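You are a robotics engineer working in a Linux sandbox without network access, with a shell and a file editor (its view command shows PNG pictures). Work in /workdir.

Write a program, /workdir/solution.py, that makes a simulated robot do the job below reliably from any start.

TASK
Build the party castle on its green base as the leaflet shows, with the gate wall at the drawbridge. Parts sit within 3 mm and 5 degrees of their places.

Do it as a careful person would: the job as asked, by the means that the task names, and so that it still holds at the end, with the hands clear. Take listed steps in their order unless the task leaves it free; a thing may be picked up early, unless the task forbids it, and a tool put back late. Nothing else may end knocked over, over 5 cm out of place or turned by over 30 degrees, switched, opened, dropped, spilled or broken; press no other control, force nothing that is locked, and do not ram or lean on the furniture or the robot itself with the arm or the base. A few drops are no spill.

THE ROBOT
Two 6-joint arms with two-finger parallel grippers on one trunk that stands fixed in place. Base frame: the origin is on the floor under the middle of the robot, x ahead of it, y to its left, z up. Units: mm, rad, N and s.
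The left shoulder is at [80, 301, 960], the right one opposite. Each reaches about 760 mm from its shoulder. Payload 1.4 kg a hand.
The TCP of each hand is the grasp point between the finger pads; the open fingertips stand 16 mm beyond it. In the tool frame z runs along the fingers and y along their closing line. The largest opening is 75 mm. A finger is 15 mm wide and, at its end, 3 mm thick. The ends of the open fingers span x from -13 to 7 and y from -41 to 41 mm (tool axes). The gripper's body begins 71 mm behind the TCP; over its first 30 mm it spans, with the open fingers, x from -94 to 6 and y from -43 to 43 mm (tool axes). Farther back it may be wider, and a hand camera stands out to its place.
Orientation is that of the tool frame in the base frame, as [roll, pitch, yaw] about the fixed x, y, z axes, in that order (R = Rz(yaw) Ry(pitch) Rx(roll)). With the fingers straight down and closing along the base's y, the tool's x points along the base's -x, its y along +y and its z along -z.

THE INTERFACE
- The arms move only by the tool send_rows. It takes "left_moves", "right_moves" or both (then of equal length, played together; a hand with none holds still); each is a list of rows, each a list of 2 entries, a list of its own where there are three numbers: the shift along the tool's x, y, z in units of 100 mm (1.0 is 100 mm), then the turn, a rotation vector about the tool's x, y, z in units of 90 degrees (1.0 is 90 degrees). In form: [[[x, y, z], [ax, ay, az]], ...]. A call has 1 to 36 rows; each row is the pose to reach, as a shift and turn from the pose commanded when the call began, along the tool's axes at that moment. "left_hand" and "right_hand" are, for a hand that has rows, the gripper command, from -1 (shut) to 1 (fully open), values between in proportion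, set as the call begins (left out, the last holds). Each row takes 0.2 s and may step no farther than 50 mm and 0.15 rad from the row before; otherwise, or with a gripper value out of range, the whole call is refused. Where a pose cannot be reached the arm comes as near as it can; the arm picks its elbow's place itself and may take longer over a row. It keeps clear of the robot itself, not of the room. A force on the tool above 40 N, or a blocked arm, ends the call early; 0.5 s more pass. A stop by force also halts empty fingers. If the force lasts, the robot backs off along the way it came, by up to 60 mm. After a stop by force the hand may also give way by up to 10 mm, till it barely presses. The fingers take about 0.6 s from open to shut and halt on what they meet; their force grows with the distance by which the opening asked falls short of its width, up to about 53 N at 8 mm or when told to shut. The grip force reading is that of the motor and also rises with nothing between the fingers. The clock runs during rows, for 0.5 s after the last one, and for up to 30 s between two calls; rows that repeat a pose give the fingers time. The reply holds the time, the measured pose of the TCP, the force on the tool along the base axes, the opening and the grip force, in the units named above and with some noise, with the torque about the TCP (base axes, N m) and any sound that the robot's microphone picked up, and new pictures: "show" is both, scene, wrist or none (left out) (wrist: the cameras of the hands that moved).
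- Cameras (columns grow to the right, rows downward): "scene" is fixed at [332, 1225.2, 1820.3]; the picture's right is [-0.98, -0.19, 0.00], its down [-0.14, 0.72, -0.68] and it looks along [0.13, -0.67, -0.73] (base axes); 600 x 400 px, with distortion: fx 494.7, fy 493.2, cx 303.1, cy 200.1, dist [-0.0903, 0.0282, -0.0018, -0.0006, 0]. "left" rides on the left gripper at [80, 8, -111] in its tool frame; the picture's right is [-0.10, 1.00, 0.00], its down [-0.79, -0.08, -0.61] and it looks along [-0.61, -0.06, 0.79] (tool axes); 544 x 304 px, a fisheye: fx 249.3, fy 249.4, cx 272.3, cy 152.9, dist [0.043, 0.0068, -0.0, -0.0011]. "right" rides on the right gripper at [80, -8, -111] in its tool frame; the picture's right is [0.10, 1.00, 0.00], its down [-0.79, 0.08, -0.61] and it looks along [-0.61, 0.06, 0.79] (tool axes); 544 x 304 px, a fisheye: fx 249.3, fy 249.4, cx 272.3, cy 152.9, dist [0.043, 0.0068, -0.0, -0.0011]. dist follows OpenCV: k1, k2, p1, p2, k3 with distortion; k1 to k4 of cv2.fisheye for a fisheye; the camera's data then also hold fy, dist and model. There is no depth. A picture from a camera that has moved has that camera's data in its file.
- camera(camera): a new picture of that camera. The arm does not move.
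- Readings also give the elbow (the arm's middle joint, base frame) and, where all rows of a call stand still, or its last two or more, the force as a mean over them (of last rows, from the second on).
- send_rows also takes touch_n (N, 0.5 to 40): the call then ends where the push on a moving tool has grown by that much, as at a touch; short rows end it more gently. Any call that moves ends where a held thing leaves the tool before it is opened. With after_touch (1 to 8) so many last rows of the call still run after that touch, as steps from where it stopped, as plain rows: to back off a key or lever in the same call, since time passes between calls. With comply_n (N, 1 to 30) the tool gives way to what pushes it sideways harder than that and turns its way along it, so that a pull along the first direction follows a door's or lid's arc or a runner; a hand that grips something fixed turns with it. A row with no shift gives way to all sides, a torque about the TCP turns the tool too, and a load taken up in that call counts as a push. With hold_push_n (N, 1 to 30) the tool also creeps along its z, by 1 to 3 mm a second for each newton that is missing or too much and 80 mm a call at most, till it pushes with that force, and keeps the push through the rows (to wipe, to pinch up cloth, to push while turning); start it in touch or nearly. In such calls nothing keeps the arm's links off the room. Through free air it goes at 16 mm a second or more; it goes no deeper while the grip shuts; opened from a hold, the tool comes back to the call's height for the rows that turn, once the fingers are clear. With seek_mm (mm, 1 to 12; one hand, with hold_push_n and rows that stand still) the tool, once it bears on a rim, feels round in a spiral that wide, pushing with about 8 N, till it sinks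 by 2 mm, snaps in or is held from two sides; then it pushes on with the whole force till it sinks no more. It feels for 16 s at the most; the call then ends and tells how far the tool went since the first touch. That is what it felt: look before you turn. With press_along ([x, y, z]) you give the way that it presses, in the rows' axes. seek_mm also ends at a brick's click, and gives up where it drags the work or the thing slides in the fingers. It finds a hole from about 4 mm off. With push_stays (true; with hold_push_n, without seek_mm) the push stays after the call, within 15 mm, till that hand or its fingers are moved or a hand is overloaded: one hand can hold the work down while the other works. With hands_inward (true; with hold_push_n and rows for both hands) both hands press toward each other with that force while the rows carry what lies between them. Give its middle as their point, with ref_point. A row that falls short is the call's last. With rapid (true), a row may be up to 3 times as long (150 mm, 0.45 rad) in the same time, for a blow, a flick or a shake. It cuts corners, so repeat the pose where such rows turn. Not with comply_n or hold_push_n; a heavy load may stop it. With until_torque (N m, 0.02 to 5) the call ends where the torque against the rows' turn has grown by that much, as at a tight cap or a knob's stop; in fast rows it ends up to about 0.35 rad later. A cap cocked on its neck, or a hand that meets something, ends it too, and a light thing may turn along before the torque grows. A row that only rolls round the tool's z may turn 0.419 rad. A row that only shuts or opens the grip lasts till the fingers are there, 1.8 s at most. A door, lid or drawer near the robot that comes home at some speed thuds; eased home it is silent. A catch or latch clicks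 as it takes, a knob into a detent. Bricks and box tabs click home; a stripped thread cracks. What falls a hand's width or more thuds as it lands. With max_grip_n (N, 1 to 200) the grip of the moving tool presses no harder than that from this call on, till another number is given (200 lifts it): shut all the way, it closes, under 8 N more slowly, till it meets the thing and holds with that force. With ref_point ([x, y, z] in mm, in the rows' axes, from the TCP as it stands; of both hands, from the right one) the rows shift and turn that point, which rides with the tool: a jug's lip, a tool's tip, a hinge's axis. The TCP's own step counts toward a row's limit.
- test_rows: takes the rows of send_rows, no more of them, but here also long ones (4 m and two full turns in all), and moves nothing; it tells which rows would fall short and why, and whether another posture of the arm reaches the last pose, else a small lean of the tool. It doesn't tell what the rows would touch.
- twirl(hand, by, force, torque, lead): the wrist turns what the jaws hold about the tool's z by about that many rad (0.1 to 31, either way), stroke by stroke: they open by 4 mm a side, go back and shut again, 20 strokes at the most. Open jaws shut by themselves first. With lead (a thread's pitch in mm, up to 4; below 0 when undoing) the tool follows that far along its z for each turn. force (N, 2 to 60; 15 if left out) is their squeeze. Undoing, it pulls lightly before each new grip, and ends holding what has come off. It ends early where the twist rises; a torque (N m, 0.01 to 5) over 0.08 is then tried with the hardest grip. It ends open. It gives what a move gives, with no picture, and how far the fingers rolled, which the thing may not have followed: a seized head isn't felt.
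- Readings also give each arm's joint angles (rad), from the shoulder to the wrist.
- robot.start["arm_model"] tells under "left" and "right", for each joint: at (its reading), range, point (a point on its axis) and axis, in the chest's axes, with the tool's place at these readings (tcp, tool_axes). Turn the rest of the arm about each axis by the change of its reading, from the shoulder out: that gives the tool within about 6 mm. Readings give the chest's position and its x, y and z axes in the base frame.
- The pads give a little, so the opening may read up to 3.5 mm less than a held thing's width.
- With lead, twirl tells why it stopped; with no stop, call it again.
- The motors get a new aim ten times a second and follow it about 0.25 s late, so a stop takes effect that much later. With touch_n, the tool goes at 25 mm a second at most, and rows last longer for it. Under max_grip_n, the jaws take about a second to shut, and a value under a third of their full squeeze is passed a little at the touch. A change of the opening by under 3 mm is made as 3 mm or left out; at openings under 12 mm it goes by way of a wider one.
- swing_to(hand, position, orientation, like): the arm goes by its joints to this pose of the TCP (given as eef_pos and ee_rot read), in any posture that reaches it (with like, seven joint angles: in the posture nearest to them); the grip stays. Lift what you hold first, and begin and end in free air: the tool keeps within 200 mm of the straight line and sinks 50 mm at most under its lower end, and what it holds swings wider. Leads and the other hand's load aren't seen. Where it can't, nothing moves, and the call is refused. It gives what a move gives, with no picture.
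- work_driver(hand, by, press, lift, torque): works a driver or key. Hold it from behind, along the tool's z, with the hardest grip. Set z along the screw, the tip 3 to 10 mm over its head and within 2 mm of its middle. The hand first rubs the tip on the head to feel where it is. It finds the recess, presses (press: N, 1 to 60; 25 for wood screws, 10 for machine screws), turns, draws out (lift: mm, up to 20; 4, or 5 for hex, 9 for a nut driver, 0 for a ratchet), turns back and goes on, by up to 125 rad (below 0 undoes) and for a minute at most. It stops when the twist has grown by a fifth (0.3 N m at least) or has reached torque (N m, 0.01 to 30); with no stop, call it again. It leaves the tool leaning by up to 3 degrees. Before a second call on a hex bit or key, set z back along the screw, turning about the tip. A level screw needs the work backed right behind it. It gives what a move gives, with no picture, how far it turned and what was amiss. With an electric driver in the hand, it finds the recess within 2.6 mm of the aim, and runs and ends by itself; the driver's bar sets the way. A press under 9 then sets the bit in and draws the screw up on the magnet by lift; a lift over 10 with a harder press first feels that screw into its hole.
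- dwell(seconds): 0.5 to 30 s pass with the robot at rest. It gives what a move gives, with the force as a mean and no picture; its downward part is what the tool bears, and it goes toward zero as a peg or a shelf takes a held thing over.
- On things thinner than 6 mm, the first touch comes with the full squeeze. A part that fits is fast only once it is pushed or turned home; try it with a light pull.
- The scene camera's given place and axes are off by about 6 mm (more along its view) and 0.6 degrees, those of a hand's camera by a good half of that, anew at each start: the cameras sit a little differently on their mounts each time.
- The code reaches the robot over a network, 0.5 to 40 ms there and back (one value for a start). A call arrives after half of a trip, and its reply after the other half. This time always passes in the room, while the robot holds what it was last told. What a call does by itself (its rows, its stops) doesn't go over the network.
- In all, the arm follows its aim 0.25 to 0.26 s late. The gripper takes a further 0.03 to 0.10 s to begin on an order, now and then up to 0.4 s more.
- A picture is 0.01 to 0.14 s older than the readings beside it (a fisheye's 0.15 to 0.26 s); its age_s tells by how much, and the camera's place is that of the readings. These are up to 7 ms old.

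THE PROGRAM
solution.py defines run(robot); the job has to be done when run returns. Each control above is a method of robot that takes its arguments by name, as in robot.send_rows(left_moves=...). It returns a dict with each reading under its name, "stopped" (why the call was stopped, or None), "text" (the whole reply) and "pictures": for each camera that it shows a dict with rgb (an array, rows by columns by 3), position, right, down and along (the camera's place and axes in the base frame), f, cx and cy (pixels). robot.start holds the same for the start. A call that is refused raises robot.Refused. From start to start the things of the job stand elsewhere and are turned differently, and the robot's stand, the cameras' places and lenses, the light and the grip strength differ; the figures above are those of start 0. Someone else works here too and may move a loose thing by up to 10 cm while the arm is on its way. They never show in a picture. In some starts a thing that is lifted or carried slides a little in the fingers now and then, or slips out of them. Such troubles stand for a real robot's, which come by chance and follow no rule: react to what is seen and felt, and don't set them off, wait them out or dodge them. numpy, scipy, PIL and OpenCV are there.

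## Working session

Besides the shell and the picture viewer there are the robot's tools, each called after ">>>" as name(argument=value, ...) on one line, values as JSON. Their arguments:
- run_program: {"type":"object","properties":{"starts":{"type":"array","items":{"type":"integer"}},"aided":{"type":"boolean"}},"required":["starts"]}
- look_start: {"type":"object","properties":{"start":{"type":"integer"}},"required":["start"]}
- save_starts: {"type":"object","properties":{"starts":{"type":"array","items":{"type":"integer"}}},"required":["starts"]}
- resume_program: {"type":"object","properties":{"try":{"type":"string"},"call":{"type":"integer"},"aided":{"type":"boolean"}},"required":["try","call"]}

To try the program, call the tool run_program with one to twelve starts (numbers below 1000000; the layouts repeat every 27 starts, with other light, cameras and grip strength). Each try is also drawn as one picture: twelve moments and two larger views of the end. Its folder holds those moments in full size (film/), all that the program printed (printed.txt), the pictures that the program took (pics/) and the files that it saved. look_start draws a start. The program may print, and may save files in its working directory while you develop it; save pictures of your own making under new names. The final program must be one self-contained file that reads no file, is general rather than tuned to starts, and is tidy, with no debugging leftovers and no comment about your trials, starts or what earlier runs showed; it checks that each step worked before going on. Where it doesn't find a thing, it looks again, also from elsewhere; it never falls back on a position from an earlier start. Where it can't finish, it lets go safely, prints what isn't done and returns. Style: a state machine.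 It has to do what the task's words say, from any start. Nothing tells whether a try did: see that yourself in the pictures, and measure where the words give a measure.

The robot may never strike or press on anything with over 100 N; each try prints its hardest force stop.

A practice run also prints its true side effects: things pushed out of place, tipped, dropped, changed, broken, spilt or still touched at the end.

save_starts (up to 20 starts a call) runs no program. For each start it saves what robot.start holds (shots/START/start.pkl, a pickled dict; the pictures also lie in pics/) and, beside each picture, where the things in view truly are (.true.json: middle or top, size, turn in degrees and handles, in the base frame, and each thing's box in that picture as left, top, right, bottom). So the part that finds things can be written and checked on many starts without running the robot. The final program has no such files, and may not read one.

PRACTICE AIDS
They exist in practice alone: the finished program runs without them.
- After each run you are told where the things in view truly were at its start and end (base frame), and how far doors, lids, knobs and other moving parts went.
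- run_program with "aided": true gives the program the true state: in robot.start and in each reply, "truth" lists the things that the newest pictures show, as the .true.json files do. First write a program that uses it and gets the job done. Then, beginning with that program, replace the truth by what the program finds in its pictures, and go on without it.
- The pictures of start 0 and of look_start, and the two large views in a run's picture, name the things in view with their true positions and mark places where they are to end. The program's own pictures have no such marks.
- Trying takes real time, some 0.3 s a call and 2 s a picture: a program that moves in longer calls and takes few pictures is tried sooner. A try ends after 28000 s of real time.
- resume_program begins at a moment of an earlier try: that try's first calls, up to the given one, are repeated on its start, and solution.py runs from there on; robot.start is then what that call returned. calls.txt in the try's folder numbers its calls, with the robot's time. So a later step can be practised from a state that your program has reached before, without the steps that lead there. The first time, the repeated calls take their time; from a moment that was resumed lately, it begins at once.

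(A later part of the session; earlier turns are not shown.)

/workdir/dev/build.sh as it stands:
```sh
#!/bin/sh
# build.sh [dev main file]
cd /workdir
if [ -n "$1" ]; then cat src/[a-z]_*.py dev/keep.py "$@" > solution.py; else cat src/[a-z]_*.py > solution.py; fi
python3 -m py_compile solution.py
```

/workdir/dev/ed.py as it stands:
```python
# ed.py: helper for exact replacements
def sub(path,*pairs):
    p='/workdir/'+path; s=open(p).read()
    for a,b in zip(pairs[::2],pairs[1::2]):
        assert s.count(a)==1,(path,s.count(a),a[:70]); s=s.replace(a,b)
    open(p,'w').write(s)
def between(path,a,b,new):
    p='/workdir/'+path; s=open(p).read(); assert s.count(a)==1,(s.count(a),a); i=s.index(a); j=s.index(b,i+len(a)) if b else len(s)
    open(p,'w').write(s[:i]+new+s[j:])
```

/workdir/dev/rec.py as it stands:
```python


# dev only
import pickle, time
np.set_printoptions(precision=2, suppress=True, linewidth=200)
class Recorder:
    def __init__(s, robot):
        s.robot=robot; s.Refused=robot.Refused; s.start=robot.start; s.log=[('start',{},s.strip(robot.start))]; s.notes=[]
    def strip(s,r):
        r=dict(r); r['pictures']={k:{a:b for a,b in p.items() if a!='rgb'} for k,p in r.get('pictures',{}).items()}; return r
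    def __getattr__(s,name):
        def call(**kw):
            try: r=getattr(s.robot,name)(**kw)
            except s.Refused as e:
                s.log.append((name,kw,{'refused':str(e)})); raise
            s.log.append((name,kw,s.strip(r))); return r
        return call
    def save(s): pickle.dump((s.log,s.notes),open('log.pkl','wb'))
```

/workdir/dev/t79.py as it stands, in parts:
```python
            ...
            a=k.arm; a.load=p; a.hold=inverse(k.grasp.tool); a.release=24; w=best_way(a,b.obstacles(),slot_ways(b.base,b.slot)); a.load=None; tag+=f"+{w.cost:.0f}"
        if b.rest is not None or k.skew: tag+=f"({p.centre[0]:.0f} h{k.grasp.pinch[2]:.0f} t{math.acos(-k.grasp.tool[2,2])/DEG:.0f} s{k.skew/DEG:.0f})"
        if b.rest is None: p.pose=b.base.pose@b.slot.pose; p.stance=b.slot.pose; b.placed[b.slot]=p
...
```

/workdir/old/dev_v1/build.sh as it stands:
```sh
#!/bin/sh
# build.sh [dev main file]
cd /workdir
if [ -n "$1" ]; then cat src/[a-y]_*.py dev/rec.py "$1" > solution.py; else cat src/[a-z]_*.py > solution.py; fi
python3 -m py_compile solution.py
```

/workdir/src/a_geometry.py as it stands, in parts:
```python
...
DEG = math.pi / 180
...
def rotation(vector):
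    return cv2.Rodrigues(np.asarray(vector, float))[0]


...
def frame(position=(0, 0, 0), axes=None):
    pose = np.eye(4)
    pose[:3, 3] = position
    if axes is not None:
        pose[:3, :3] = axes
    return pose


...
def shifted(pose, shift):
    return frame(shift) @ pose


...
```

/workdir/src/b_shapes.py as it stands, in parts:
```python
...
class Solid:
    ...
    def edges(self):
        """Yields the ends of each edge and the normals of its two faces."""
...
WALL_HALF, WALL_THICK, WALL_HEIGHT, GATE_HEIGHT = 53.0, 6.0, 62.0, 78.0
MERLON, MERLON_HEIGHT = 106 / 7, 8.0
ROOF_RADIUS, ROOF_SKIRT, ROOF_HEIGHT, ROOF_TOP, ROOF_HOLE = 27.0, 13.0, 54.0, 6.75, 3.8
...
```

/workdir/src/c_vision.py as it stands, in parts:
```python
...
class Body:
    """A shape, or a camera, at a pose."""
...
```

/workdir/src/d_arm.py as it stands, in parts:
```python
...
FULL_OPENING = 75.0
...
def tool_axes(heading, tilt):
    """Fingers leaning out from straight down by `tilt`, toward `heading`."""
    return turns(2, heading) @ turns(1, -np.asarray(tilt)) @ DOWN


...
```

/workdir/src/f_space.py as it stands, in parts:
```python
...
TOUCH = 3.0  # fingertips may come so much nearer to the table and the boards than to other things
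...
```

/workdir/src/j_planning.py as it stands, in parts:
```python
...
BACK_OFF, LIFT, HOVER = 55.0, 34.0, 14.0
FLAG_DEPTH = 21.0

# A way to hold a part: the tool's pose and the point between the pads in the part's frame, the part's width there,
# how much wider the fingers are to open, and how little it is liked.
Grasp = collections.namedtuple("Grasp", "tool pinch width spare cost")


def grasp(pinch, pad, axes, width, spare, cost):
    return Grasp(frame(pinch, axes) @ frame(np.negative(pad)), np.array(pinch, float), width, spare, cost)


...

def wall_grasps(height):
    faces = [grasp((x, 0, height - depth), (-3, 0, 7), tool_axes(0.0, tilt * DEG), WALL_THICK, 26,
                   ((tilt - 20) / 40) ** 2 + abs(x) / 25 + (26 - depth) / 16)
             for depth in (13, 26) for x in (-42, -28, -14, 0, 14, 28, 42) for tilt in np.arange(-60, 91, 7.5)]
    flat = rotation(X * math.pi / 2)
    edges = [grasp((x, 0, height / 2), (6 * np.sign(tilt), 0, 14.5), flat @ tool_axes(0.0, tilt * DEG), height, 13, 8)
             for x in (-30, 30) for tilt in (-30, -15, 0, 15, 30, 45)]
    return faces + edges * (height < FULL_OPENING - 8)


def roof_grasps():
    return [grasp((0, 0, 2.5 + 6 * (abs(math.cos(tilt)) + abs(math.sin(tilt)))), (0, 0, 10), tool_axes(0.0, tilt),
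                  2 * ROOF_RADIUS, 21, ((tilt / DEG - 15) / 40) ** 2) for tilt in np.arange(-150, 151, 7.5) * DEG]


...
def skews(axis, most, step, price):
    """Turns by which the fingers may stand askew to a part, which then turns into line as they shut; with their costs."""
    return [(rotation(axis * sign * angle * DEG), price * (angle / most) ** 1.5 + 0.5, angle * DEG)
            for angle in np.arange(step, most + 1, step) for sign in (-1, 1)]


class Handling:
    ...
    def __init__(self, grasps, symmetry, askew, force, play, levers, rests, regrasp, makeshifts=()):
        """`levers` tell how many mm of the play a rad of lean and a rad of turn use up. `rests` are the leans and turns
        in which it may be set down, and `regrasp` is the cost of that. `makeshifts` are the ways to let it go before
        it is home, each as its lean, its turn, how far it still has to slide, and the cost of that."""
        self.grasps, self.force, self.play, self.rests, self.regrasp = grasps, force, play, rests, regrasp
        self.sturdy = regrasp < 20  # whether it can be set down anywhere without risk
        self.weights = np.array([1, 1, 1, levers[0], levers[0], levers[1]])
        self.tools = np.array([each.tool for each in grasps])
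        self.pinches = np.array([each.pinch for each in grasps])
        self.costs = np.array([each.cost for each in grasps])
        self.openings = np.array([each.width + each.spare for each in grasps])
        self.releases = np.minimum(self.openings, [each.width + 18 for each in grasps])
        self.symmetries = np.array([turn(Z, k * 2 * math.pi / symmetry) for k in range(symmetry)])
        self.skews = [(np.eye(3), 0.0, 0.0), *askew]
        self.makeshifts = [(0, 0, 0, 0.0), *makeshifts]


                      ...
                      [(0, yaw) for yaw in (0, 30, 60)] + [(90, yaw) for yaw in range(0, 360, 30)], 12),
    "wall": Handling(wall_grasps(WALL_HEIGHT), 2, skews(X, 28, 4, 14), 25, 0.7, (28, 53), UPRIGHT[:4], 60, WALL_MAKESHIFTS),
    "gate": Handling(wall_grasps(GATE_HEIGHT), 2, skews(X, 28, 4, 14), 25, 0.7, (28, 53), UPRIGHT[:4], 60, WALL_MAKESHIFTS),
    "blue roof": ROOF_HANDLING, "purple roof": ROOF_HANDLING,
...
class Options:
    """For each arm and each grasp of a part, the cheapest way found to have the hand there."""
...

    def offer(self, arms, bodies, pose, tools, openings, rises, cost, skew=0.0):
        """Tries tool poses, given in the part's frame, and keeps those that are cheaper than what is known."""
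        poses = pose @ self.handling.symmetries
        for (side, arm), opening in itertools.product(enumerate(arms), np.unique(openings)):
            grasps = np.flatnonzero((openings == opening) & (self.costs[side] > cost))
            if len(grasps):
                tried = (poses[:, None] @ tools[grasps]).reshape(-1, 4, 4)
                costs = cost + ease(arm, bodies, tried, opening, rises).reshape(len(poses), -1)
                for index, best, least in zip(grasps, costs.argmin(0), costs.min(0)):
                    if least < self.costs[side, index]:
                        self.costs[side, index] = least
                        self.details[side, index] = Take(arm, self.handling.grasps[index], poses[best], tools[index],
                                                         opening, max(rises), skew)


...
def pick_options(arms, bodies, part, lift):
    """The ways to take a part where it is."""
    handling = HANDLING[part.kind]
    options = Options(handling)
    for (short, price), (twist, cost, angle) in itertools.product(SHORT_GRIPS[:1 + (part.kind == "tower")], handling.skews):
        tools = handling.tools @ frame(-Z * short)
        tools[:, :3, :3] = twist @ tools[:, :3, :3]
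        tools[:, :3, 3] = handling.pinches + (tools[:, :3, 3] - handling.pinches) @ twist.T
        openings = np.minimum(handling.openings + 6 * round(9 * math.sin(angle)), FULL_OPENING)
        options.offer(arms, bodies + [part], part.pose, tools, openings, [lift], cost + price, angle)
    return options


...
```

```bash
cd /workdir && cat dev/m_run.py; cat dev/sm.sh dev/lg.sh
```

```text
def run(robot):
    opt=dict(l.split('=') for l in open('/workdir/dev/options.txt').read().split())
    resumed=robot.start.get('clock',0)>0.5
    rec=Recorder(robot); LOG=open('log.txt','w',buffering=1); FITS=[]; t0=time.process_time()
    def log(*a): print(f'{rec.calls:4d} {rec.clock:6.0f}',*a,file=LOG)
    G_['log']=log
    if resumed:
        b=take(opt['resume'],rec); rec.calls=b.call; state=getattr(b,b.state)
        for a in b.arms: a.note(robot.start)
        for k,v in dict(unchecked=[],excess=None,origin=None).items(): b.__dict__.setdefault(k,v)
        for s,p in b.placed.items():
            if getattr(p,'stance',None) is None: p.stance=inverse(b.base.pose)@p.pose if s in FLAGS+ROOFS else s.pose
    else: b=Builder(rec); state=b.prepare
    cur=['']
    NAME={'tower':'castle tower','wall':'castle wall','gate':'gate wall','flag':'castle flag','base':'castle base'}
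    def things(t): return t['things'] if isinstance(t,dict) and 'things' in t else [x for v in t.values() for x in things(v)] if isinstance(t,dict) else t
    def true(p):
        if rec.truth is None: return ''
        T=[t for t in things(rec.truth) if t['name']==NAME.get(p.kind,'tower roof')]; c=p.centre
        if not T: return 'true?'
        t=min(T,key=lambda t:norm(t['centre']-c)); per={'tower':90,'wall':180,'gate':180}.get(p.kind,360)
        return f"true {np.int32(np.round(t['centre']-c))} L{t['tilt']}"+('' if 'roof' in p.kind else f" Y{wrap(t['yaw']-yaw_of(p.pose)/DEG,per):.0f}")
    seen={}
    def watch(t):
        now={}
        for x in things(t): now.setdefault(x['name'],[]).append(np.array(x['centre']))
            for c in v:
                if k in seen and ('castle' in k or 'roof' in k or 'gate' in k) and min(norm(c-o) for o in seen[k])>4 and (b.part is None or norm(c-b.part.centre)>45) and (b.take is None or norm(c-b.arm.tool[:3,3])>75) and all(norm(c-q.centre)>9 for q in b.things()) and b.fixtures: log('   TRULY MOVED',k,c)
            seen.setdefault(k,[]).extend(c for c in v if all(norm(c-o)>1 for o in seen[k]))
    rec.watch=watch
    if 'scene' in opt:
        def scene(r,kw):
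            cv2.imwrite(f'sc_{rec.calls}.png',r['pictures']['scene']['rgb'][:,:,::-1]); log('   scene',[(k[0],len(v)) for k,v in kw.items() if k.endswith('moves')],*[np.int32(r[h+'_eef_pos']) for h in SIDES],*[np.round(r[h+'_joint angles'],2) for h in SIDES],*[np.int32(t['centre']) for t in things(r['truth']) if t['name'] in('castle tower','gate wall')])
            if rec.calls>=int(opt['scene']): raise Stop
        rec.scene=scene
    def patch(owner,name):
        def deco(g):
            f=owner[name] if isinstance(owner,dict) else getattr(owner,name)
            h=lambda *a,**k:g(f,*a,**k); h.__name__=name
            owner.__setitem__(name,h) if isinstance(owner,dict) else setattr(owner,name,h)
        return deco
    @patch(Arm,'look')
    def _(f,a):
        v=f(a); v.number=rec.calls; v.side=a.side; return v
    last=[None]
    @patch(G_,'fit')
    def _(f,*a,**k):
        r=f(*a,**k); last[0]=r[0]; return r
    def record(tag):
        by={}
        for s in last[0] or []:
            if len(s.points):
                m=np.full(len(s.points),np.nan); m[s.found]=s.misses()[0]
                by.setdefault((s.view.number,s.view.side),[]).append(np.column_stack([s.view.project(apply(s.body.pose,s.points)),m]).astype(np.float32))
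        for k,v in by.items(): FITS.append((tag,*k,np.vstack(v)))
    def agr(body): return '/'.join(f'{s.agreeing()}:{len(s.points)}' for s in last[0] if s.body is body)
    quiet=[0]
    @patch(Workshop,'gone')
    def _(f,w,v):
        quiet[0]=1; r=f(w,v); quiet[0]=0
        if r: log('   GONE',[(p.kind,np.int32(p.centre).tolist(),true(p)) for p in r])
        return r
    @patch(Workshop,'confirm')
    def _(f,w,th,views,*a,**k):
        p=th.pose; r=f(w,th,views,*a,**k)
        if views and (not quiet[0] or r is False):
            record(cur[0]); log('   confirm',th.kind,r,fmt(difference(th.pose,p)),agr(th),('tool-miss',fmt(difference(w.arm.tool,th.pose@w.take.tool))) if cur[0]=='grasp' and not w.arm.load else '',true(th))
        return r
    @patch(Workshop,'fit_castle')
    def _(f,w,views,part=None,*a,**k):
        if not a:
            w.p0=[v.pose for v in views],w.base.pose; r=f(w,views,part); record(cur[0])
            for s,q in [(None,w.base),*w.placed.items()]:
                if shown(r,q) is False or cur[0]=='inspect': log('   ABSENT' if shown(r,q) is False else '   seen',s and s.name,agr(q),fmt(difference(q.pose,w.base.pose@s.pose)) if s else '',true(q))
            return r
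        p,B=w.p0; r=f(w,views,part,*a,**k); record(cur[0])
        log('   castle base',agr(w.base),fmt(difference(w.base.pose,B))[[0,1,5]],'part',agr(part),'cam',*[norm(difference(v.pose,q)[:3]).round(1) for v,q in zip(views,p)],*(('off',fmt(difference(part.pose,w.seat(w.slot)))) if part and (cur[0]!='line_up' or part.pose[2,3]<w.entry()[2,3]+5) else ()),true(part))
        return r
    @patch(Workshop,'find_slide')
    def _(f,w,a,views):
        p=a.load.pose; f(w,a,views); d=difference(a.load.pose,p)
        if len(views)==1 or norm(d[:3])>3:
            last[0]=[Sighting(v,a.load,w.things()) for v in views]; [s.search(1.5) for s in last[0]]; record('slide')
            log('   SLID' if norm(d[:3])>5 else '   hold',fmt(d),agr(a.load),a.opening,true(a.load))
    @patch(Builder,'watch_flag')
    def _(f,w):
        r=f(w); log('   flag twist %.1f'%(w.twist/DEG),'lean %.1f'%(lean_of(w.part.pose)/DEG),agr(w.part),'tool-miss',fmt(difference(r,w.take.pose@w.take.tool)),'touch %.1f'%touching(r,w.part.pose,w.excess),true(w.part)); return r
    @patch(Builder,'look_at_flag')
    def _(f,w,views):
        r=f(w,views)
        if cur[0]=='check_flag': record('flag'); log('   look',w.slot.name,len(views),'twist %.1f'%(w.twist/DEG),'lean %.1f'%(lean_of(w.part.pose)/DEG),'share %.2f'%r,agr(w.part),true(w.part),*[np.round(unit(v.pose[:3,3]-w.part.centre)@w.part.pose[:3,:3],1) for v in views])
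        return r
    @patch(Arm,'send')
    def _(f,a,aims,*x,**k):
        a0=a.aim
        try: return f(a,aims,*x,**k)
        except Trouble as e:
            if 'reach' in str(e): keep((a.sign,a0,np.array(aims),a.other.read,str(e)),f'reach_{rec.calls}.pkl')
            raise
    @patch(Arm,'dipped')
    def _(f,a,h):
        r=f(a,h); log('     miss',np.round(difference(r[1],b.entry())*[1,1,1,1/DEG,1/DEG,1/DEG],2)[[0,1,3,4,5]],'h %.1f'%(a.load.pose[2,3]-h),'hold',fmt(difference(a.hold,inverse(b.take.grasp.tool)))); return r
    for n in('shake_to','dip','trim','shake'):
        @patch(Arm,n)
        def _(f,a,*x,n=n):
            r=f(a,*x); log('    ',n,*((np.flatnonzero(x[1])+1,) if n=='shake' else ('F',a.force))); return r
    @patch(Arm,'grip')
    def _(f,a,o,*x,**k):
        r=f(a,o,*x,**k)
        if cur[0] in('grasp','push_home','set_down','turn_flag'): log('   grip',o,'->',a.opening,'F',a.force)
        return r
    @patch(Workshop,'recognise')
    def _(f,w,views):
        n=len(w.parts); f(w,views); log('   found',*[f'{p.kind}{np.int32(p.centre)}L{lean_of(p.pose)/DEG:.0f}' for p in w.parts[n:]],[(x.kind,np.int32(x.pose[:2,3]).tolist()) for x in w.fixtures],'missing',dict(w.missing()))
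        if w.missing() and 'views' in opt or opt.get('views')=='2': keep(w,f'views_{rec.calls}.pkl')
    class Stop(Exception): pass
    STATES=[n for n in vars(Builder) if n in 'prepare take_stock choose approach grasp set_down carry line_up push_home check_place recover finish post_observer inspect turn_flag reach_flag check_flag'.split()]
    for n in STATES:
        @patch(Builder,n)
        def _(f,w,n=n):
            cur[0]=n
            if n in('choose','recover'):
                w.call=rec.calls; w.state=n; w.sightings=None; v=w.views; w.views=[]; keep(w,f'ck_{rec.calls}.pkl'); w.views=v
                with open('fits.pkl','wb') as o: pickle.dump(FITS,o)
            if len(w.placed)>=int(opt.get('parts',99)) and n=='choose' or w.troubles>int(opt.get('troubles',99)): raise Stop
            log(n.upper()); t=time.process_time()
            try: r=f(w)
            except (Trouble,w.refused) as e: log('  TROUBLE',e); w.said=getattr(w,'said',[])+[f'{rec.calls} {n} {e}'[:90]]; raise
            if n=='choose' and r==w.approach:
                k=w.take; T=k.pose@k.tool
                log('  ->',w.slot.name,np.int32(w.part.centre),k.arm.side,'pinch',k.grasp.pinch,'tilt %.0f'%(math.acos(-T[2,2])/DEG),'in part %.0f'%(math.acos(-k.grasp.tool[2,2])/DEG),'skew %.0f'%(k.skew/DEG),'open',k.opening,'rest',None if w.rest is None else (np.int32(w.rest[:3,3]),round(lean_of(w.rest)/DEG)),'cpu %.0f'%(time.process_time()-t))
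            return r
    G_['print']=lambda *a,**k:(__import__('builtins').print(*a,**k) if k else log('PRINT',*a))
    try: experiment(b) if 'experiment' in G_ else b.run(getattr(b,state.__name__ if not resumed else b.state))
    except Stop: pass
    except Exception: log(traceback.format_exc()); b.said=getattr(b,'said',[])+[traceback.format_exc()[-200:]]
    with open('fits.pkl','wb') as o: pickle.dump(FITS,o)
    b.views=[]; b.sightings=None; keep(b,'end.pkl')
    log('END placed',len(b.placed),'troubles',b.troubles,'cpu',round(time.process_time()-t0))
    __import__('builtins').print(len(b.placed),'placed')
#!/bin/sh
# sm.sh RUN : summary of the logs
for d in /workdir/runs/$1*; do echo "$(basename $d) $(tail -1 $d/log.txt) shakes $(grep -c ' shake' $d/log.txt) dips $(grep -c ' dip ' $d/log.txt)"; grep -E "TROUBLE|SLID|GONE|ABSENT|TRULY|Error|PRINT [NT][oh]" $d/log.txt | grep -v "castle is built" | sed 's/  */ /g' | cut -c1-${2:-150} | head -${3:-8}; done
#!/bin/sh
# lg.sh RUN from to
awk -v a=$2 -v b=$3 '$1>=a && $1<=b' /workdir/runs/$1/log.txt | sed -e "s/('tool-miss', array(/T/; s/('off', array(/off/; s/))//; s/,//g; s/  */ /g; s/\[ /[/g; s/ \]/]/g; s/^ //" | cut -d' ' -f1,3- | grep -v PRINT | cut -c1-${4:-170}
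```

```bash
cd /workdir && cat > /tmp/e1.py <<'EOF'
exec(open('dev/ed.py').read())
sub('src/j_planning.py',
'''    flat = rotation(X * math.pi / 2)
''','''    notches = [grasp((0, 0, height - MERLON_HEIGHT + tip_height(tilt)), (0, 0, 10), tool_axes(math.pi / 2, tilt), 3 * MERLON, 11,
                     7 + ((tilt / DEG - 10) / 40) ** 2) for tilt in np.arange(-45, 61, 7.5) * DEG]
    flat = rotation(X * math.pi / 2)
''',
'''    return faces + edges * (height < FULL_OPENING - 8)''','''    return faces + notches + edges * (height < FULL_OPENING - 8)''',
'''def wall_grasps(height):
''','''def tip_height(tilt):
    """How far the middle of a finger's tip lies above its lowest corner."""
    return 6 * (abs(math.cos(tilt)) + abs(math.sin(tilt)))


def wall_grasps(height):
    """A wall is taken by its faces, or by the notches on either side of its middle merlons; if it lies flat, by its edges."""
''',
'''    return [grasp((0, 0, 2.5 + 6 * (abs(math.cos(tilt)) + abs(math.sin(tilt)))), (0, 0, 10), tool_axes(0.0, tilt),
                  2 * ROOF_RADIUS, 21, ((tilt / DEG - 15) / 40) ** 2) for tilt in np.arange(-150, 151, 7.5) * DEG]''',
'''    return [grasp((0, 0, 2.5 + tip_height(tilt)), (0, 0, 10), tool_axes(0.0, tilt), 2 * ROOF_RADIUS, 21,
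                  ((tilt / DEG - 15) / 40) ** 2) for tilt in np.arange(-150, 151, 7.5) * DEG]''',
'wall_grasps(WALL_HEIGHT), 2, skews(X, 28, 4, 14),','wall_grasps(WALL_HEIGHT), 2, [],',
'wall_grasps(GATE_HEIGHT), 2, skews(X, 28, 4, 14),','wall_grasps(GATE_HEIGHT), 2, [],',
'''    options = Options(handling)
    for (short, price)''','''    options, lowered = Options(handling), Body(shifted(part.pose, -Z * (TOUCH + 1)), part.shape)
    for (short, price)''',
'bodies + [part], part.pose, tools, openings','bodies + [lowered], part.pose, tools, openings')
EOF
python3 /tmp/e1.py && dev/build.sh dev/m_run.py && cat dev/env.py | head -30; (timeout 550 python3 dev/t79.py "[1,17,18,6,11,25,21,7,0,3,4,5,8]" > /tmp/a.txt 2>&1 &) ; timeout 550 python3 dev/t79.py "[9,10,12,13,14,15,16,19,20,22,23,24,26]" > /tmp/b.txt 2>&1; sleep 20; cat /tmp/a.txt /tmp/b.txt
```

```text
import glob,json
for _f in sorted(glob.glob(__import__('os').environ.get('SRC','/workdir/src')+'/[a-z]_*.py'))+['/workdir/dev/keep.py']: exec(compile(open(_f).read(),_f,'exec'),globals())
KIND={'castle base':'base','castle tower':'tower','castle wall':'wall','gate wall':'gate','castle flag':'flag'}
def truth(start):
    T={}
    for c in ['scene','left','right']:
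        for t in json.load(open(f'/workdir/shots/{start%27}/pics/000_{c}.true.json'))['things']: T[(t['name'],tuple(t['centre']))]=t
    for t in T.values(): t['kind']=KIND.get(t['name']) or ('blue roof' if t['centre'][1]>0 else 'purple roof')
    return sorted(T.values(),key=lambda t:(t['kind'],t['centre'][0]))
1 Wl0+0 Wr2+10 Wr4+0 Gr0+0 32s
17 Wl0+2 Wl2+10 Wr4+14 Gl0+2 34s
18 Wl0+3 Wr3+10 Wr4+0 Gr0+0 42s
6 Wr0+0 Wr0+0 Wr4+0 Gr0+0 38s
11 Wr0+2 Wl0+0 Wr4+0 Gr0+2 43s
25 Wr1+5 Wl1+6 Wr4+0 Gr0+0 37s
21 Wl0+0 Wr0+0 Wl1+5 Gr0+0 44s
7 Wr0+0 Wr2+3 Wl0+2 Gr0+0 36s
0 Wl0+0 Wr0+0 Wl0+6 Gr0+0 39s
3 Wr0+0 Wl0+0 Wr0+3 Gr0+0 52s
4 Wr0+0 Wl0+2 Wr0+10 Gr0+0 35s
5 Wr2+0 Wl0+2 Wr4+14 Gr0+0 36s
8 Wr0+0 Wr0+0 Wr0+0 Gr0+0 49s
9 Wr0+0 Wr0+0 Wl0+0 Gr0+0 40s
10 Wr0+2 Wr0+0 Wl0+2 Gr0+0 43s
12 Wr0+0 Wr0+0 Wr0+0 Gr0+0 59s
13 Wr0+0 Wr0+0 Wr0+0 Gr0+0 55s
14 Wr0+2 Wr0+0 Wl0+2 Gr0+0 38s
15 Wr0+0 Wr0+0 Wr0+0 Gr0+0 45s
16 Wr0+0 Wr0+0 Wr0+0 Gr0+0 62s
19 Wr0+0 Wr0+0 Wr1+3 Gr0+2 48s
20 Wr0+0 Wl0+0 Wr0+0 Gr0+0 46s
22 Wl0+0 Wr1+3 Wl0+14 Gr0+0 34s
23 Wr0+0 Wr0+0 Wl0+0 Gr0+0 44s
24 Wl0+0 Wr0+0 Wr0+2 Gr0+0 20s
```

```bash
cd /workdir && ls runs | tail -20; for r in 039_start152 039_start153 039_start163; do [ -d runs/$r ] && grep -E "\->.*(wall|gate)" runs/$r/log.txt | cut -c1-150; ls runs/$r | grep ck_ | sort -t_ -k2 -n | tr '\n' ' '; echo; done
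```

```text
038_start181
038_start184
038_start185
038_start186
038_start187
039_start152
039_start156
039_start160
039_start173
039_start181
039_start189
039_start192
039_start193
039_start194
039_start196
039_start197
039_start201
040_start156
041_start156
042_start156
 341    539   -> left wall [ 442 -146  770] left pinch [ 0.  0. 49.] tilt 30 in part 30 skew 0 open 32.0 rest None cpu 6
 383    603   -> back wall [ 561 -109  770] left pinch [ 0.  0. 36.] tilt 45 in part 45 skew 0 open 32.0 rest None cpu 4
 429    666   -> right wall [621 -91 770] right pinch [14.  0. 36.] tilt 42 in part 38 skew 20 open 50.0 rest None cpu 2
 471    730   -> gate [ 502 -128  778] left pinch [ 0.  0. 65.] tilt 37 in part 38 skew 0 open 32.0 rest None cpu 3
ck_98.pkl ck_119.pkl ck_156.pkl ck_177.pkl ck_199.pkl ck_220.pkl ck_248.pkl ck_269.pkl ck_275.pkl ck_291.pkl ck_297.pkl ck_313.pkl ck_341.pkl ck_361.pkl ck_383.pkl ck_403.pkl ck_429.pkl ck_449.pkl ck_471.pkl ck_491.pkl ck_516.pkl ck_524.pkl ck_529.pkl ck_547.pkl ck_569.pkl ck_583.pkl ck_605.pkl ck_619.pkl ck_641.pkl ck_649.pkl ck_656.pkl ck_676.pkl ck_701.pkl ck_709.pkl ck_714.pkl ck_732.pkl ck_761.pkl ck_779.pkl ck_804.pkl ck_824.pkl ck_856.pkl ck_870.pkl ck_892.pkl ck_908.pkl ck_912.pkl ck_916.pkl ck_920.pkl ck_941.pkl ck_966.pkl ck_970.pkl 

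ls: cannot access 'runs/039_start153': No such file or directory
ls: cannot access 'runs/039_start163': No such file or directory
```

```bash
cd /workdir && echo "parts=8 troubles=3 views=1 resume=/workdir/runs/039_start152/ck_429.pkl" > dev/options.txt && dev/build.sh dev/m_run.py
```

```text
(no output)
```

>>> resume_program(try="039_start152", call=429, aided=true)

```text
start 152: the program ran to its end; ended at 778 s after 76 calls; force stops 0; side effects: castle wall2 is still touched; picture: runs/043_start152/film.png
truly, at the start (base frame, mm): castle base middle [502.0, 129.0, 739.0], turned -92.0 degrees; castle tower middle [585.0, 666.0, 752.0], turned -9.0 degrees; castle wall middle [558.0, -118.0, 770.0], turned -73.0 degrees; tower roof middle [421.0, 568.0, 766.0], turned 63.0 degrees; castle flag middle [432.0, 346.0, 769.0], turned -91.0 degrees; castle tower middle [600.0, 454.0, 794.0], turned -50.0 degrees; castle wall middle [439.0, -153.0, 770.0], turned -73.0 degrees; tower roof middle [416.0, -238.0, 766.0], turned -165.0 degrees; castle flag middle [494.0, 345.0, 769.0], turned -91.0 degrees; castle tower middle [726.0, 571.0, 785.0], turned -1.0 degrees; castle wall middle [617.0, -100.0, 770.0], turned -73.0 degrees; tower roof middle [607.0, -283.0, 766.0], turned 8.0 degrees; castle flag middle [556.0, 344.0, 769.0], turned -91.0 degrees; castle tower middle [658.0, 631.0, 785.0], turned 75.0 degrees; gate wall middle [498.0, -135.0, 778.0], turned -73.0 degrees; tower roof middle [389.0, 452.0, 766.0], turned 94.0 degrees
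truly, at the end (base frame, mm): castle base middle [502.0, 129.0, 739.0], turned -92.0 degrees; castle tower middle [579.0, 196.0, 795.0], turned -92.0 degrees; castle wall middle [577.0, 127.0, 779.0], turned -92.0 degrees; tower roof middle [421.0, 568.0, 766.0], turned 63.0 degrees; castle flag middle [432.0, 346.0, 769.0], turned -91.0 degrees; castle tower middle [574.0, 56.0, 795.0], turned -92.0 degrees; castle wall middle [508.0, 199.0, 779.0], turned -2.0 degrees; tower roof middle [416.0, -238.0, 766.0], turned -165.0 degrees; castle flag middle [494.0, 345.0, 769.0], turned -91.0 degrees; castle tower middle [434.0, 61.0, 795.0], turned -2.0 degrees; castle wall middle [616.0, -102.0, 770.0], turned -73.0 degrees; tower roof middle [607.0, -284.0, 766.0], turned 8.0 degrees; castle flag middle [556.0, 344.0, 769.0], turned -91.0 degrees; castle tower middle [439.0, 201.0, 795.0], turned 88.0 degrees; gate wall middle [498.0, -136.0, 778.0], turned -73.0 degrees; tower roof middle [389.0, 452.0, 766.0], turned 94.0 degrees
6 placed
```

```bash
cd /workdir && dev/lg.sh 043_start152 429 520 170 | head -70
```

```text
429 CHOOSE
429 -> right wall [621 -91 770] right pinch [0. 0. 62.41] tilt 38 in part 38 skew 0 open 56.42857142857143 rest None cpu 2
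429 APPROACH
434 GRASP
434 confirm wall True [-0.7 1.2 0.5 0. 0.4 -0.1] 123:125 T[-70.3 -8.5 108.4 4.7 9.9 -0.1] true [-4 -10 -1] L0 Y-0
436 confirm wall True [-0.3 -0.1 -0.9 -0.1 0. 0.] 122:125/129:129 T[-18.7 -5.4 52.7 0.1 0.3 0.] true [-3 -10 0] L0 Y-0
438 confirm wall True [1.3 0.1 0.6 0. -0.1 0.1] 122:125/129:129/128:129 T[-6.9 -1.8 21.5 -0. -0.3 0.1] true [-5 -10 0] L0 Y-0
440 confirm wall True [0.3 -0.6 -0.2 -0.1 0.3 -0.2] 121:124/131:131/128:130/109:133 T[2.9 3. 8.9 0.8 -1.6 0.4] true [-3 -8 0] L4 Y-0
446 trim F [9.8 4.7 -0.4]
447 grip 0 -> 1.0 F [11.4 4.9 0.4]
448 grip 0 -> 1.0 F [11.6 5.1 -0.1]
448 TROUBLE the fingers stop at 1.0 mm on the wall
448 RECOVER
450 CHOOSE
450 -> right wall [622 -90 770] right pinch [0. 0. 62.41] tilt 37 in part 38 skew 0 open 56.42857142857143 rest None cpu 2
450 APPROACH
453 GRASP
453 confirm wall True [-4.7 -2.7 -1.2 -0.5 -1.2 -0.9] 70:78 T[-23. -73.8 140.1 -21.3 -1.1 2.5] true [-1 -8 1] L5 Y1
455 confirm wall True [4.4 2.5 1.2 1.7 -3. 0.7] 97:100/113:117 T[-16.6 -6.6 55.9 -1.5 2.5 -0.6] true [-3 -10 0] L5 Y-0
457 confirm wall True [-1.1 -0.8 -0.9 -0.3 1. -0.2] 73:85/105:107/108:110 T[-6.4 -1. 21.4 0.4 -1.1 0.4] true [-3 -9 1] L5 Y0
459 confirm wall True [1.9 1. 1.6 0.4 -1. 0.1] 97:100/128:131/127:132/85:132 T[2.5 1.9 8.8 -0. -0.1 -0.2] true [-2 -9 -1] L1 Y-0
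465 trim F [-1.4 0.3 5.]
466 grip 0 -> 0.0 F [1.5 -0.6 3.8]
467 grip 0 -> 0.0 F [0.9 1.1 5.4]
467 TROUBLE the fingers stop at 0.0 mm on the wall
467 RECOVER
469 CHOOSE
469 -> right wall [620 -91 770] right pinch [0. 0. 62.49] tilt 49 in part 45 skew 0 open 56.42857142857143 rest None cpu 2
469 APPROACH
472 GRASP
472 confirm wall True [-1.5 -0.5 -0.7 -0. -1. -0.3] 126:128 T[-98.9 -21.2 125. -7.4 14.6 3.9] true [-3 -9 0] L5 Y0
474 confirm wall True [0.8 -0.4 -0.4 0.2 0.3 0.3] 126:129/105:105 T[-23.4 -6.7 51.7 -0.4 -0.2 -0.6] true [-4 -9 1] L5 Y-0
476 confirm wall True [-0.8 0.3 0.3 -0.1 0. -0.] 125:129/110:111/77:91 T[-9.1 -2. 18.8 0.3 -0. 0.1] true [-3 -9 0] L5 Y-0
478 confirm wall True [1.4 -0.1 0.1 0.2 -0.1 -0.2] 126:129/104:104/75:88/62:78 T[1.2 2.4 8.9 0.2 -1.1 0.4] true [-2 -8 0] L0 Y0
484 trim F [-5.9 -1.7 5.6]
485 grip 0 -> 0.0 F [-1.1 -0.8 5.6]
486 grip 0 -> 0.0 F [-1.8 0. 5.]
486 TROUBLE the fingers stop at 0.0 mm on the wall
486 RECOVER
488 CHOOSE
488 -> right wall [619 -92 769] right pinch [0. 0. 62.41] tilt 42 in part 38 skew 0 open 56.42857142857143 rest None cpu 2
488 APPROACH
491 GRASP
491 confirm wall True [0.1 0.2 1. -0. -0.2 0.4] 125:128 T[-76. -50.3 105.8 -6. 14.3 6.9] true [-4 -9 -1] L5 Y-0
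493 confirm wall True [-1. -0.2 -1.4 -0.1 0.4 0.1] 125:128/126:128 T[-18.3 -5.9 56.4 0.2 -0.6 0.1] true [-3 -9 0] L5 Y-0
495 confirm wall True [0.5 -0.4 0.1 0.1 -0.1 -0.] 125:129/126:128/106:107 T[-7.3 -1.6 20.9 -0. -0.1 0.1] true [-3 -8 0] L5 Y-0
497 confirm wall True [1.7 0.6 0.6 0. 0.1 -0.1] 126:130/127:129/128:130/107:133 T[1.7 1.4 9. 0.5 -1.3 0.2] true [-3 -9 0] L0 Y-0
503 trim F [12. 4.6 -1.9]
504 grip 0 -> 0.0 F [7.3 2.9 -1.]
505 grip 0 -> 0.0 F [7.2 2. -1.9]
505 TROUBLE the fingers stop at 0.0 mm on the wall
505 END placed 6 troubles 4 cpu 8
```

```bash
cd /workdir && cp old/src_039/j_planning.py src/j_planning.py && cat > /tmp/e1.py <<'EOF'
exec(open('dev/ed.py').read())
sub('src/j_planning.py',
'''# how much wider the fingers are to open, and how little it is liked.
Grasp = collections.namedtuple("Grasp", "tool pinch width spare cost")
''','''# how much wider the fingers are to open, how little it is liked, and whether the fingers may come to it askew.
Grasp = collections.namedtuple("Grasp", "tool pinch width spare cost pliant", defaults=[True])
''',
'''def grasp(pinch, pad, axes, width, spare, cost):
    return Grasp(frame(pinch, axes) @ frame(np.negative(pad)), np.array(pinch, float), width, spare, cost)
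''','''def grasp(pinch, pad, axes, width, spare, cost, pliant=True):
    return Grasp(frame(pinch, axes) @ frame(np.negative(pad)), np.array(pinch, float), width, spare, cost, pliant)
''',
'''((tilt - 20) / 40) ** 2 + abs(x) / 25 + (26 - depth) / 16)''','''((tilt - 20) / 40) ** 2 + abs(x) / 25 + (26 - depth) / 16, False)''',
'''    flat = rotation(X * math.pi / 2)
''','''    rims = [grasp((x, 0, height - NIP + tip_height(tilt)), (0, 0, 10), tool_axes(0.0, tilt), WALL_THICK, 20,
                  4 + ((tilt / DEG - 10) / 40) ** 2 + abs(x) / 10) for x in (-14, 0, 14) for tilt in np.arange(-45, 61, 7.5) * DEG]
    flat = rotation(X * math.pi / 2)
''',
'''height, 13, 8)''','''height, 13, 8, False)''',
'''    return faces + edges * (height < FULL_OPENING - 8)''','''    return faces + rims + edges * (height < FULL_OPENING - 8)''',
'''def wall_grasps(height):
''','''def tip_height(tilt):
    """How far the middle of a finger's tip lies above its lowest corner."""
    return 6 * (abs(math.cos(tilt)) + abs(math.sin(tilt)))


def wall_grasps(height):
    """A wall is taken by its faces, or by its edges if it lies flat. Fingers that stand askew only nip its upper rim,
    since a deeper grip would wedge it in its rack."""
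''',
'FLAG_DEPTH = 21.0\n','FLAG_DEPTH, NIP = 21.0, 9.0\n',
'''    return [grasp((0, 0, 2.5 + 6 * (abs(math.cos(tilt)) + abs(math.sin(tilt)))), (0, 0, 10), tool_axes(0.0, tilt),
                  2 * ROOF_RADIUS, 21, ((tilt / DEG - 15) / 40) ** 2) for tilt in np.arange(-150, 151, 7.5) * DEG]''',
'''    return [grasp((0, 0, 2.5 + tip_height(tilt)), (0, 0, 10), tool_axes(0.0, tilt), 2 * ROOF_RADIUS, 21,
                  ((tilt / DEG - 15) / 40) ** 2) for tilt in np.arange(-150, 151, 7.5) * DEG]''',
'''        self.costs = np.array([each.cost for each in grasps])
''','''        self.costs = np.array([each.cost for each in grasps])
        self.pliant = np.array([each.pliant for each in grasps])
''',
'''    def offer(self, arms, bodies, pose, tools, openings, rises, cost, skew=0.0):''','''    def offer(self, arms, bodies, pose, tools, openings, rises, cost, skew=0.0):''',
'''(openings == opening) & (self.costs[side] > cost))''','''(openings == opening) & (self.costs[side] > cost) & (self.handling.pliant | (skew == 0)))''')
sub('dev/t79.py',"if b.rest is not None or k.skew:","if b.rest is not None or k.skew or k.grasp.pliant:")
EOF
python3 /tmp/e1.py && dev/build.sh dev/m_run.py && (timeout 550 python3 dev/t79.py "[1,17,18,5]" > /tmp/a.txt 2>&1 &) ; timeout 550 python3 dev/t79.py "[6,11,25,21,7]" > /tmp/b.txt 2>&1; sleep 3; cat /tmp/a.txt /tmp/b.txt
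```

```text
1 Wl0+0 Wr2+10 Wr7+2(625 h61 t38 s16) Gr0+0 39s
17 Wl0+2 Wl2+10 Wr12+2(621 h61 t38 s24) Gl0+2 35s
18 Wl0+3 Wr7+0(633 h61 t30 s16) Wr3+10 Gr0+0 39s
5 Wr2+0 Wr1+10 Wl0+10 Gr0+0 44s
6 Wr0+0 Wr2+0(587 h61 t23 s4) Wl5+10(400 h61 t30 s8) Gr0+0 41s
11 Wr0+2 Wl0+0 Wr2+0(570 h61 t23 s4) Gr0+2 49s
25 Wr0+0 Wl1+6 Wr3+5(614 h61 t52 s8) Gr0+0 29s
21 Wl0+0 Wr0+0 Wl1+5 Gr0+0 43s
7 Wr0+0 Wr2+3 Wl0+2 Gr0+0 14s
```

>>> resume_program(try="039_start152", call=429, aided=true)

```text
start 152: the program ran to its end; ended at 928 s after 155 calls; force stops 0; side effects: none; picture: runs/044_start152/film.png
truly, at the start (base frame, mm): castle base middle [502.0, 129.0, 739.0], turned -92.0 degrees; castle tower middle [585.0, 666.0, 752.0], turned -9.0 degrees; castle wall middle [558.0, -118.0, 770.0], turned -73.0 degrees; tower roof middle [421.0, 568.0, 766.0], turned 63.0 degrees; castle flag middle [432.0, 346.0, 769.0], turned -91.0 degrees; castle tower middle [600.0, 454.0, 794.0], turned -50.0 degrees; castle wall middle [439.0, -153.0, 770.0], turned -73.0 degrees; tower roof middle [416.0, -238.0, 766.0], turned -165.0 degrees; castle flag middle [494.0, 345.0, 769.0], turned -91.0 degrees; castle tower middle [726.0, 571.0, 785.0], turned -1.0 degrees; castle wall middle [617.0, -100.0, 770.0], turned -73.0 degrees; tower roof middle [607.0, -283.0, 766.0], turned 8.0 degrees; castle flag middle [556.0, 344.0, 769.0], turned -91.0 degrees; castle tower middle [658.0, 631.0, 785.0], turned 75.0 degrees; gate wall middle [498.0, -135.0, 778.0], turned -73.0 degrees; tower roof middle [389.0, 452.0, 766.0], turned 94.0 degrees
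truly, at the end (base frame, mm): castle base middle [502.0, 129.0, 739.0], turned -92.0 degrees; castle tower middle [579.0, 196.0, 795.0], turned -92.0 degrees; castle wall middle [577.0, 127.0, 779.0], turned -92.0 degrees; tower roof middle [421.0, 568.0, 766.0], turned 63.0 degrees; castle flag middle [432.0, 346.0, 769.0], turned -91.0 degrees; castle tower middle [574.0, 56.0, 795.0], turned -92.0 degrees; castle wall middle [508.0, 199.0, 779.0], turned -2.0 degrees; tower roof middle [417.0, -238.0, 766.0], turned -165.0 degrees; castle flag middle [494.0, 345.0, 769.0], turned -91.0 degrees; castle tower middle [434.0, 61.0, 795.0], turned -2.0 degrees; castle wall middle [503.0, 58.0, 779.0], turned 178.0 degrees; tower roof middle [608.0, -283.0, 766.0], turned 8.0 degrees; castle flag middle [556.0, 344.0, 769.0], turned -91.0 degrees; castle tower middle [439.0, 201.0, 795.0], turned 88.0 degrees; gate wall middle [436.0, 132.0, 787.0], turned -93.0 degrees; tower roof middle [389.0, 452.0, 766.0], turned 94.0 degrees
8 placed
```

```bash
cd /workdir && dev/lg.sh 044_start152 429 475 170 | head -50
```

```text
429 CHOOSE
429 -> right wall [621 -91 770] right pinch [0. 0. 61.41] tilt 44 in part 38 skew 24 open 50.0 rest None cpu 2
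429 APPROACH
434 GRASP
434 confirm wall True [-0.9 0.5 -0.7 -0.3 0.3 -0.1] 96:96 T[-29.3 -9. 112.4 -30.9 -13. 5.5] true [-3 -9 1] L0 Y-0
436 confirm wall True [0.5 -0.4 -0. 0.2 -0. -0.2] 95:95/50:51 T[-1.2 -21.7 55.5 -0.5 -0.7 -0.1] true [-4 -9 1] L0 Y-0
438 confirm wall True [-0.7 0. 0. -0.1 0. 0.2] 95:95/50:51/49:51 T[-2.7 -6.7 18.4 -0.2 0.4 -0.1] true [-3 -9 1] L0 Y-0
440 confirm wall True [0.3 -0.1 0.1 0.2 -0.2 0.] 96:96/50:51/49:51/46:49 T[0.4 0.1 1.9 -0.1 -0.1 -0.1] true [-3 -9 1] L0 Y-0
441 grip 0 -> 9.6 F [-1.8 -1.7 2.2]
442 TROUBLE stopped in row 4 (right hand): the held thing left the tool; the commanded pose is now the measured one
442 RECOVER
445 CHOOSE
445 INSPECT
460 seen None 117:144/59:87/116:150/175:221 true [0 -7 0] L0 Y-0
460 seen back right tower 227:282/29:31/102:103/267:305 [0.2 -0.3 0.1 -0. 0.2 0.2] true [-1 -7 0] L0 Y-1
460 seen front left tower 253:280/226:285/183:191/189:198 [0.2 0. 0.1 -0.1 -0. -0.] true [0 -7 0] L0 Y-0
460 seen front right tower 274:283/213:250/187:201/295:305 [0.7 -0.4 0.2 -0. 0.1 0.1] true [-2 -6 0] L0 Y-1
460 seen back left tower 16:22/31:31/80:83/0:0 [0.1 0.1 0. -0.2 -0. -0.3] true [0 -8 0] L0 Y-0
460 seen left wall 14:14/0:0/5:5/4:8 [-0.2 0.2 -0.2 -0.3 -0.5 0.6] true [0 -7 0] L0 Y-1
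460 seen back wall 10:14/10:10/49:54/0:0 [0.1 0.6 0.1 -0.3 0.1 -1.] true [0 -7 0] L0 Y1
460 CHOOSE
460 TAKE_STOCK
465 found wall[620 -91 770]L0 [('leaflet' [777 499]) ('rack' [548 -173]) ('stand' [523 448])] missing {}
465 CHOOSE
465 -> right wall [620 -91 770] right pinch [0. 0. 61.41] tilt 44 in part 38 skew 24 open 50.0 rest None cpu 2
465 APPROACH
468 GRASP
468 confirm wall True [-0.3 1.5 -0.4 -0.1 0.3 0.1] 114:115 T[-37.8 -68.4 111.2 -25.4 -2.8 7.] true [-3 -11 0] L0 Y-0
470 confirm wall True [0.2 -1.6 -1. -0.1 0. -0.2] 114:115/47:48 T[-5.3 -18.7 53.8 -0.2 0. 0.3] true [-3 -9 1] L0 Y-0
472 confirm wall True [-0.5 0.3 0.7 0.2 0. 0.2] 113:114/47:48/52:52 T[0.2 -5.9 21. -0.2 -0.3 -0.1] true [-2 -9 0] L0 Y-0
474 confirm wall True [0.3 -0.1 -0.5 -0.1 -0.2 0.] 113:114/47:48/51:52/49:49 T[0. 1.1 3.8 0.1 -0.1 -0.1] true [-3 -9 1] L0 Y-0
```

```bash
cd /workdir && dev/lg.sh 044_start152 474 560 150 | grep -v seen | head -60
```

```text
474 confirm wall True [0.3 -0.1 -0.5 -0.1 -0.2 0.] 113:114/47:48/51:52/49:49 T[0. 1.1 3.8 0.1 -0.1 -0.1] true [-3 -9 1] L0 Y-0
476 trim F [-8.6 -1.4 1.4]
477 grip 0 -> 10.3 F [-10.7 -1.8 1.7]
478 TROUBLE stopped in row 4 (right hand): the held thing left the tool; the commanded pose is now the measured one
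478 RECOVER
481 CHOOSE
481 INSPECT
496 CHOOSE
496 TAKE_STOCK
501 found wall[621 -90 770]L5 [('leaflet' [777 499]) ('rack' [548 -173]) ('stand' [523 448])] missing {}
501 CHOOSE
501 -> right wall [621 -90 770] right pinch [0. 0. 61.41] tilt 43 in part 38 skew 28 open 50.0 rest None cpu 2
501 APPROACH
504 GRASP
504 confirm wall True [0.7 -0.2 0.2 -0.2 -0.3 0.2] 116:119 T[14.1 -39.4 133.8 -27.8 -14.4 -13.5] true [-3 -8 0] L5 Y-0
506 confirm wall True [0.9 -0.4 -0.1 0.1 -0.1 -0.1] 117:120/88:90 T[-3.5 -19.1 55.8 -0.2 -0.5 -0.] true [-4 -8 0] L5 Y-0
508 confirm wall True [-0. 0. -0.2 -0.1 0. 0.1] 117:120/88:89/51:55 T[-0.8 -7.7 21.8 0. -0.3 -0.1] true [-4 -8 0] L5 Y-0
510 confirm wall True [0.1 -0. 0.3 0. -0.1 0.1] 116:119/87:89/51:55/53:57 T[2.4 0.7 8.2 0.2 -0.8 0.] true [-4 -8 0] L5 Y-0
516 trim F [4.1 0.1 -2.6]
517 grip 0 -> 7.2 F [7.1 0.4 -0.5]
519 grip 0 -> 5.0 F [3.2 0.7 -2.1]
519 CHOOSE
519 CARRY
520 POST_OBSERVER
523 LINE_UP
525 castle base 23:29/36:36 [-0.5 0.1 -0.] part 31:32/140:150 cam 1.1 1.5 true [0 -6 1] L2 Y-0
526 shake_to F [-2.7 -2.4 -0.3]
528 castle base 17:23/35:36 [-0.1 0.1 0.] part 31:32/140:149 cam 0.3 1.1 true [0 -6 0] L2 Y-1
528 miss [-0.1 -0.44 0.1 0.67 0.04] h 16.0 hold [4.8 0.6 5.6 -0.5 0.4 0.6]
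530 dip F [-4.8 -5.1 -0.6]
532 hold [-3.7 0.3 -1.3 -0.2 3.4 0.5] 27:30/123:133 5.0 true [0 -8 -3] L4 Y-1
532 castle base 23:35/37:47 [-0.1 0. 0.1] part 25:29/122:136 cam 2.5 1.8 off [-2.6 -0.4 83.1 -0.8 4.3 -0.5] true [0 -8 -2] L4 Y-1
532 PUSH_HOME
535 castle base 8:12/10:16 [0.3 0. -0.] part 0:0/41:51 cam 0.6 1.0 off [-1. -0.4 -0.5 -0.7 0.6 -0.] true [-1 -6 0] L0 Y-1
536 grip 24.0 -> 24.0 F [2.9 4. 0.9]
537 CHECK_PLACE
539 castle base 5:10/10:15 [0.1 -0.3 -0.] part 13:15/78:85 cam 1.9 1.5 off [-0.3 0.8 0.2 0.4 -0.2 0.5] true [-1 -8 0] L0 Y-1
539 CHOOSE
539 -> gate [502 -128 778] left pinch [0. 0. 65.] tilt 38 in part 38 skew 0 open 32.0 rest None cpu 2
539 APPROACH
544 GRASP
544 confirm gate True [-1.8 1.8 -1.2 0.1 0.2 -0.2] 58:58 T[-13.3 56.9 109.7 5.7 -2.5 11.5] true [-2 -9 1] L0 Y-0
546 confirm gate True [1.6 -1.8 0.4 0.1 -0. 0.] 58:58/50:50 T[-5.7 17.5 54.1 -0.3 -0.4 0.2] true [-4 -7 1] L0 Y-0
548 confirm gate True [1.5 -1.7 2.2 0.1 -0.3 -0.1] 59:60/50:50/44:49 T[-1.2 7.7 24.1 -0.7 -0.4 0.3] true [-5 -5 -1] L0 Y0
550 confirm gate True [0.5 0.8 0.9 0.2 -0.1 0.1] 56:61/50:51/45:45/32:39 T[3.7 -3.4 10.6 -1.1 -0.9 -0.] true [-5 -5 -2] L0 Y0
556 trim F [-0.2 0.3 -0.8]
557 grip 0 -> 5.5 F [2.8 -1.3 -0.1]
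559 grip 0 -> 5.5 F [-5.5 4.3 -2.7]
559 CHOOSE
559 CARRY
560 POST_OBSERVER
```

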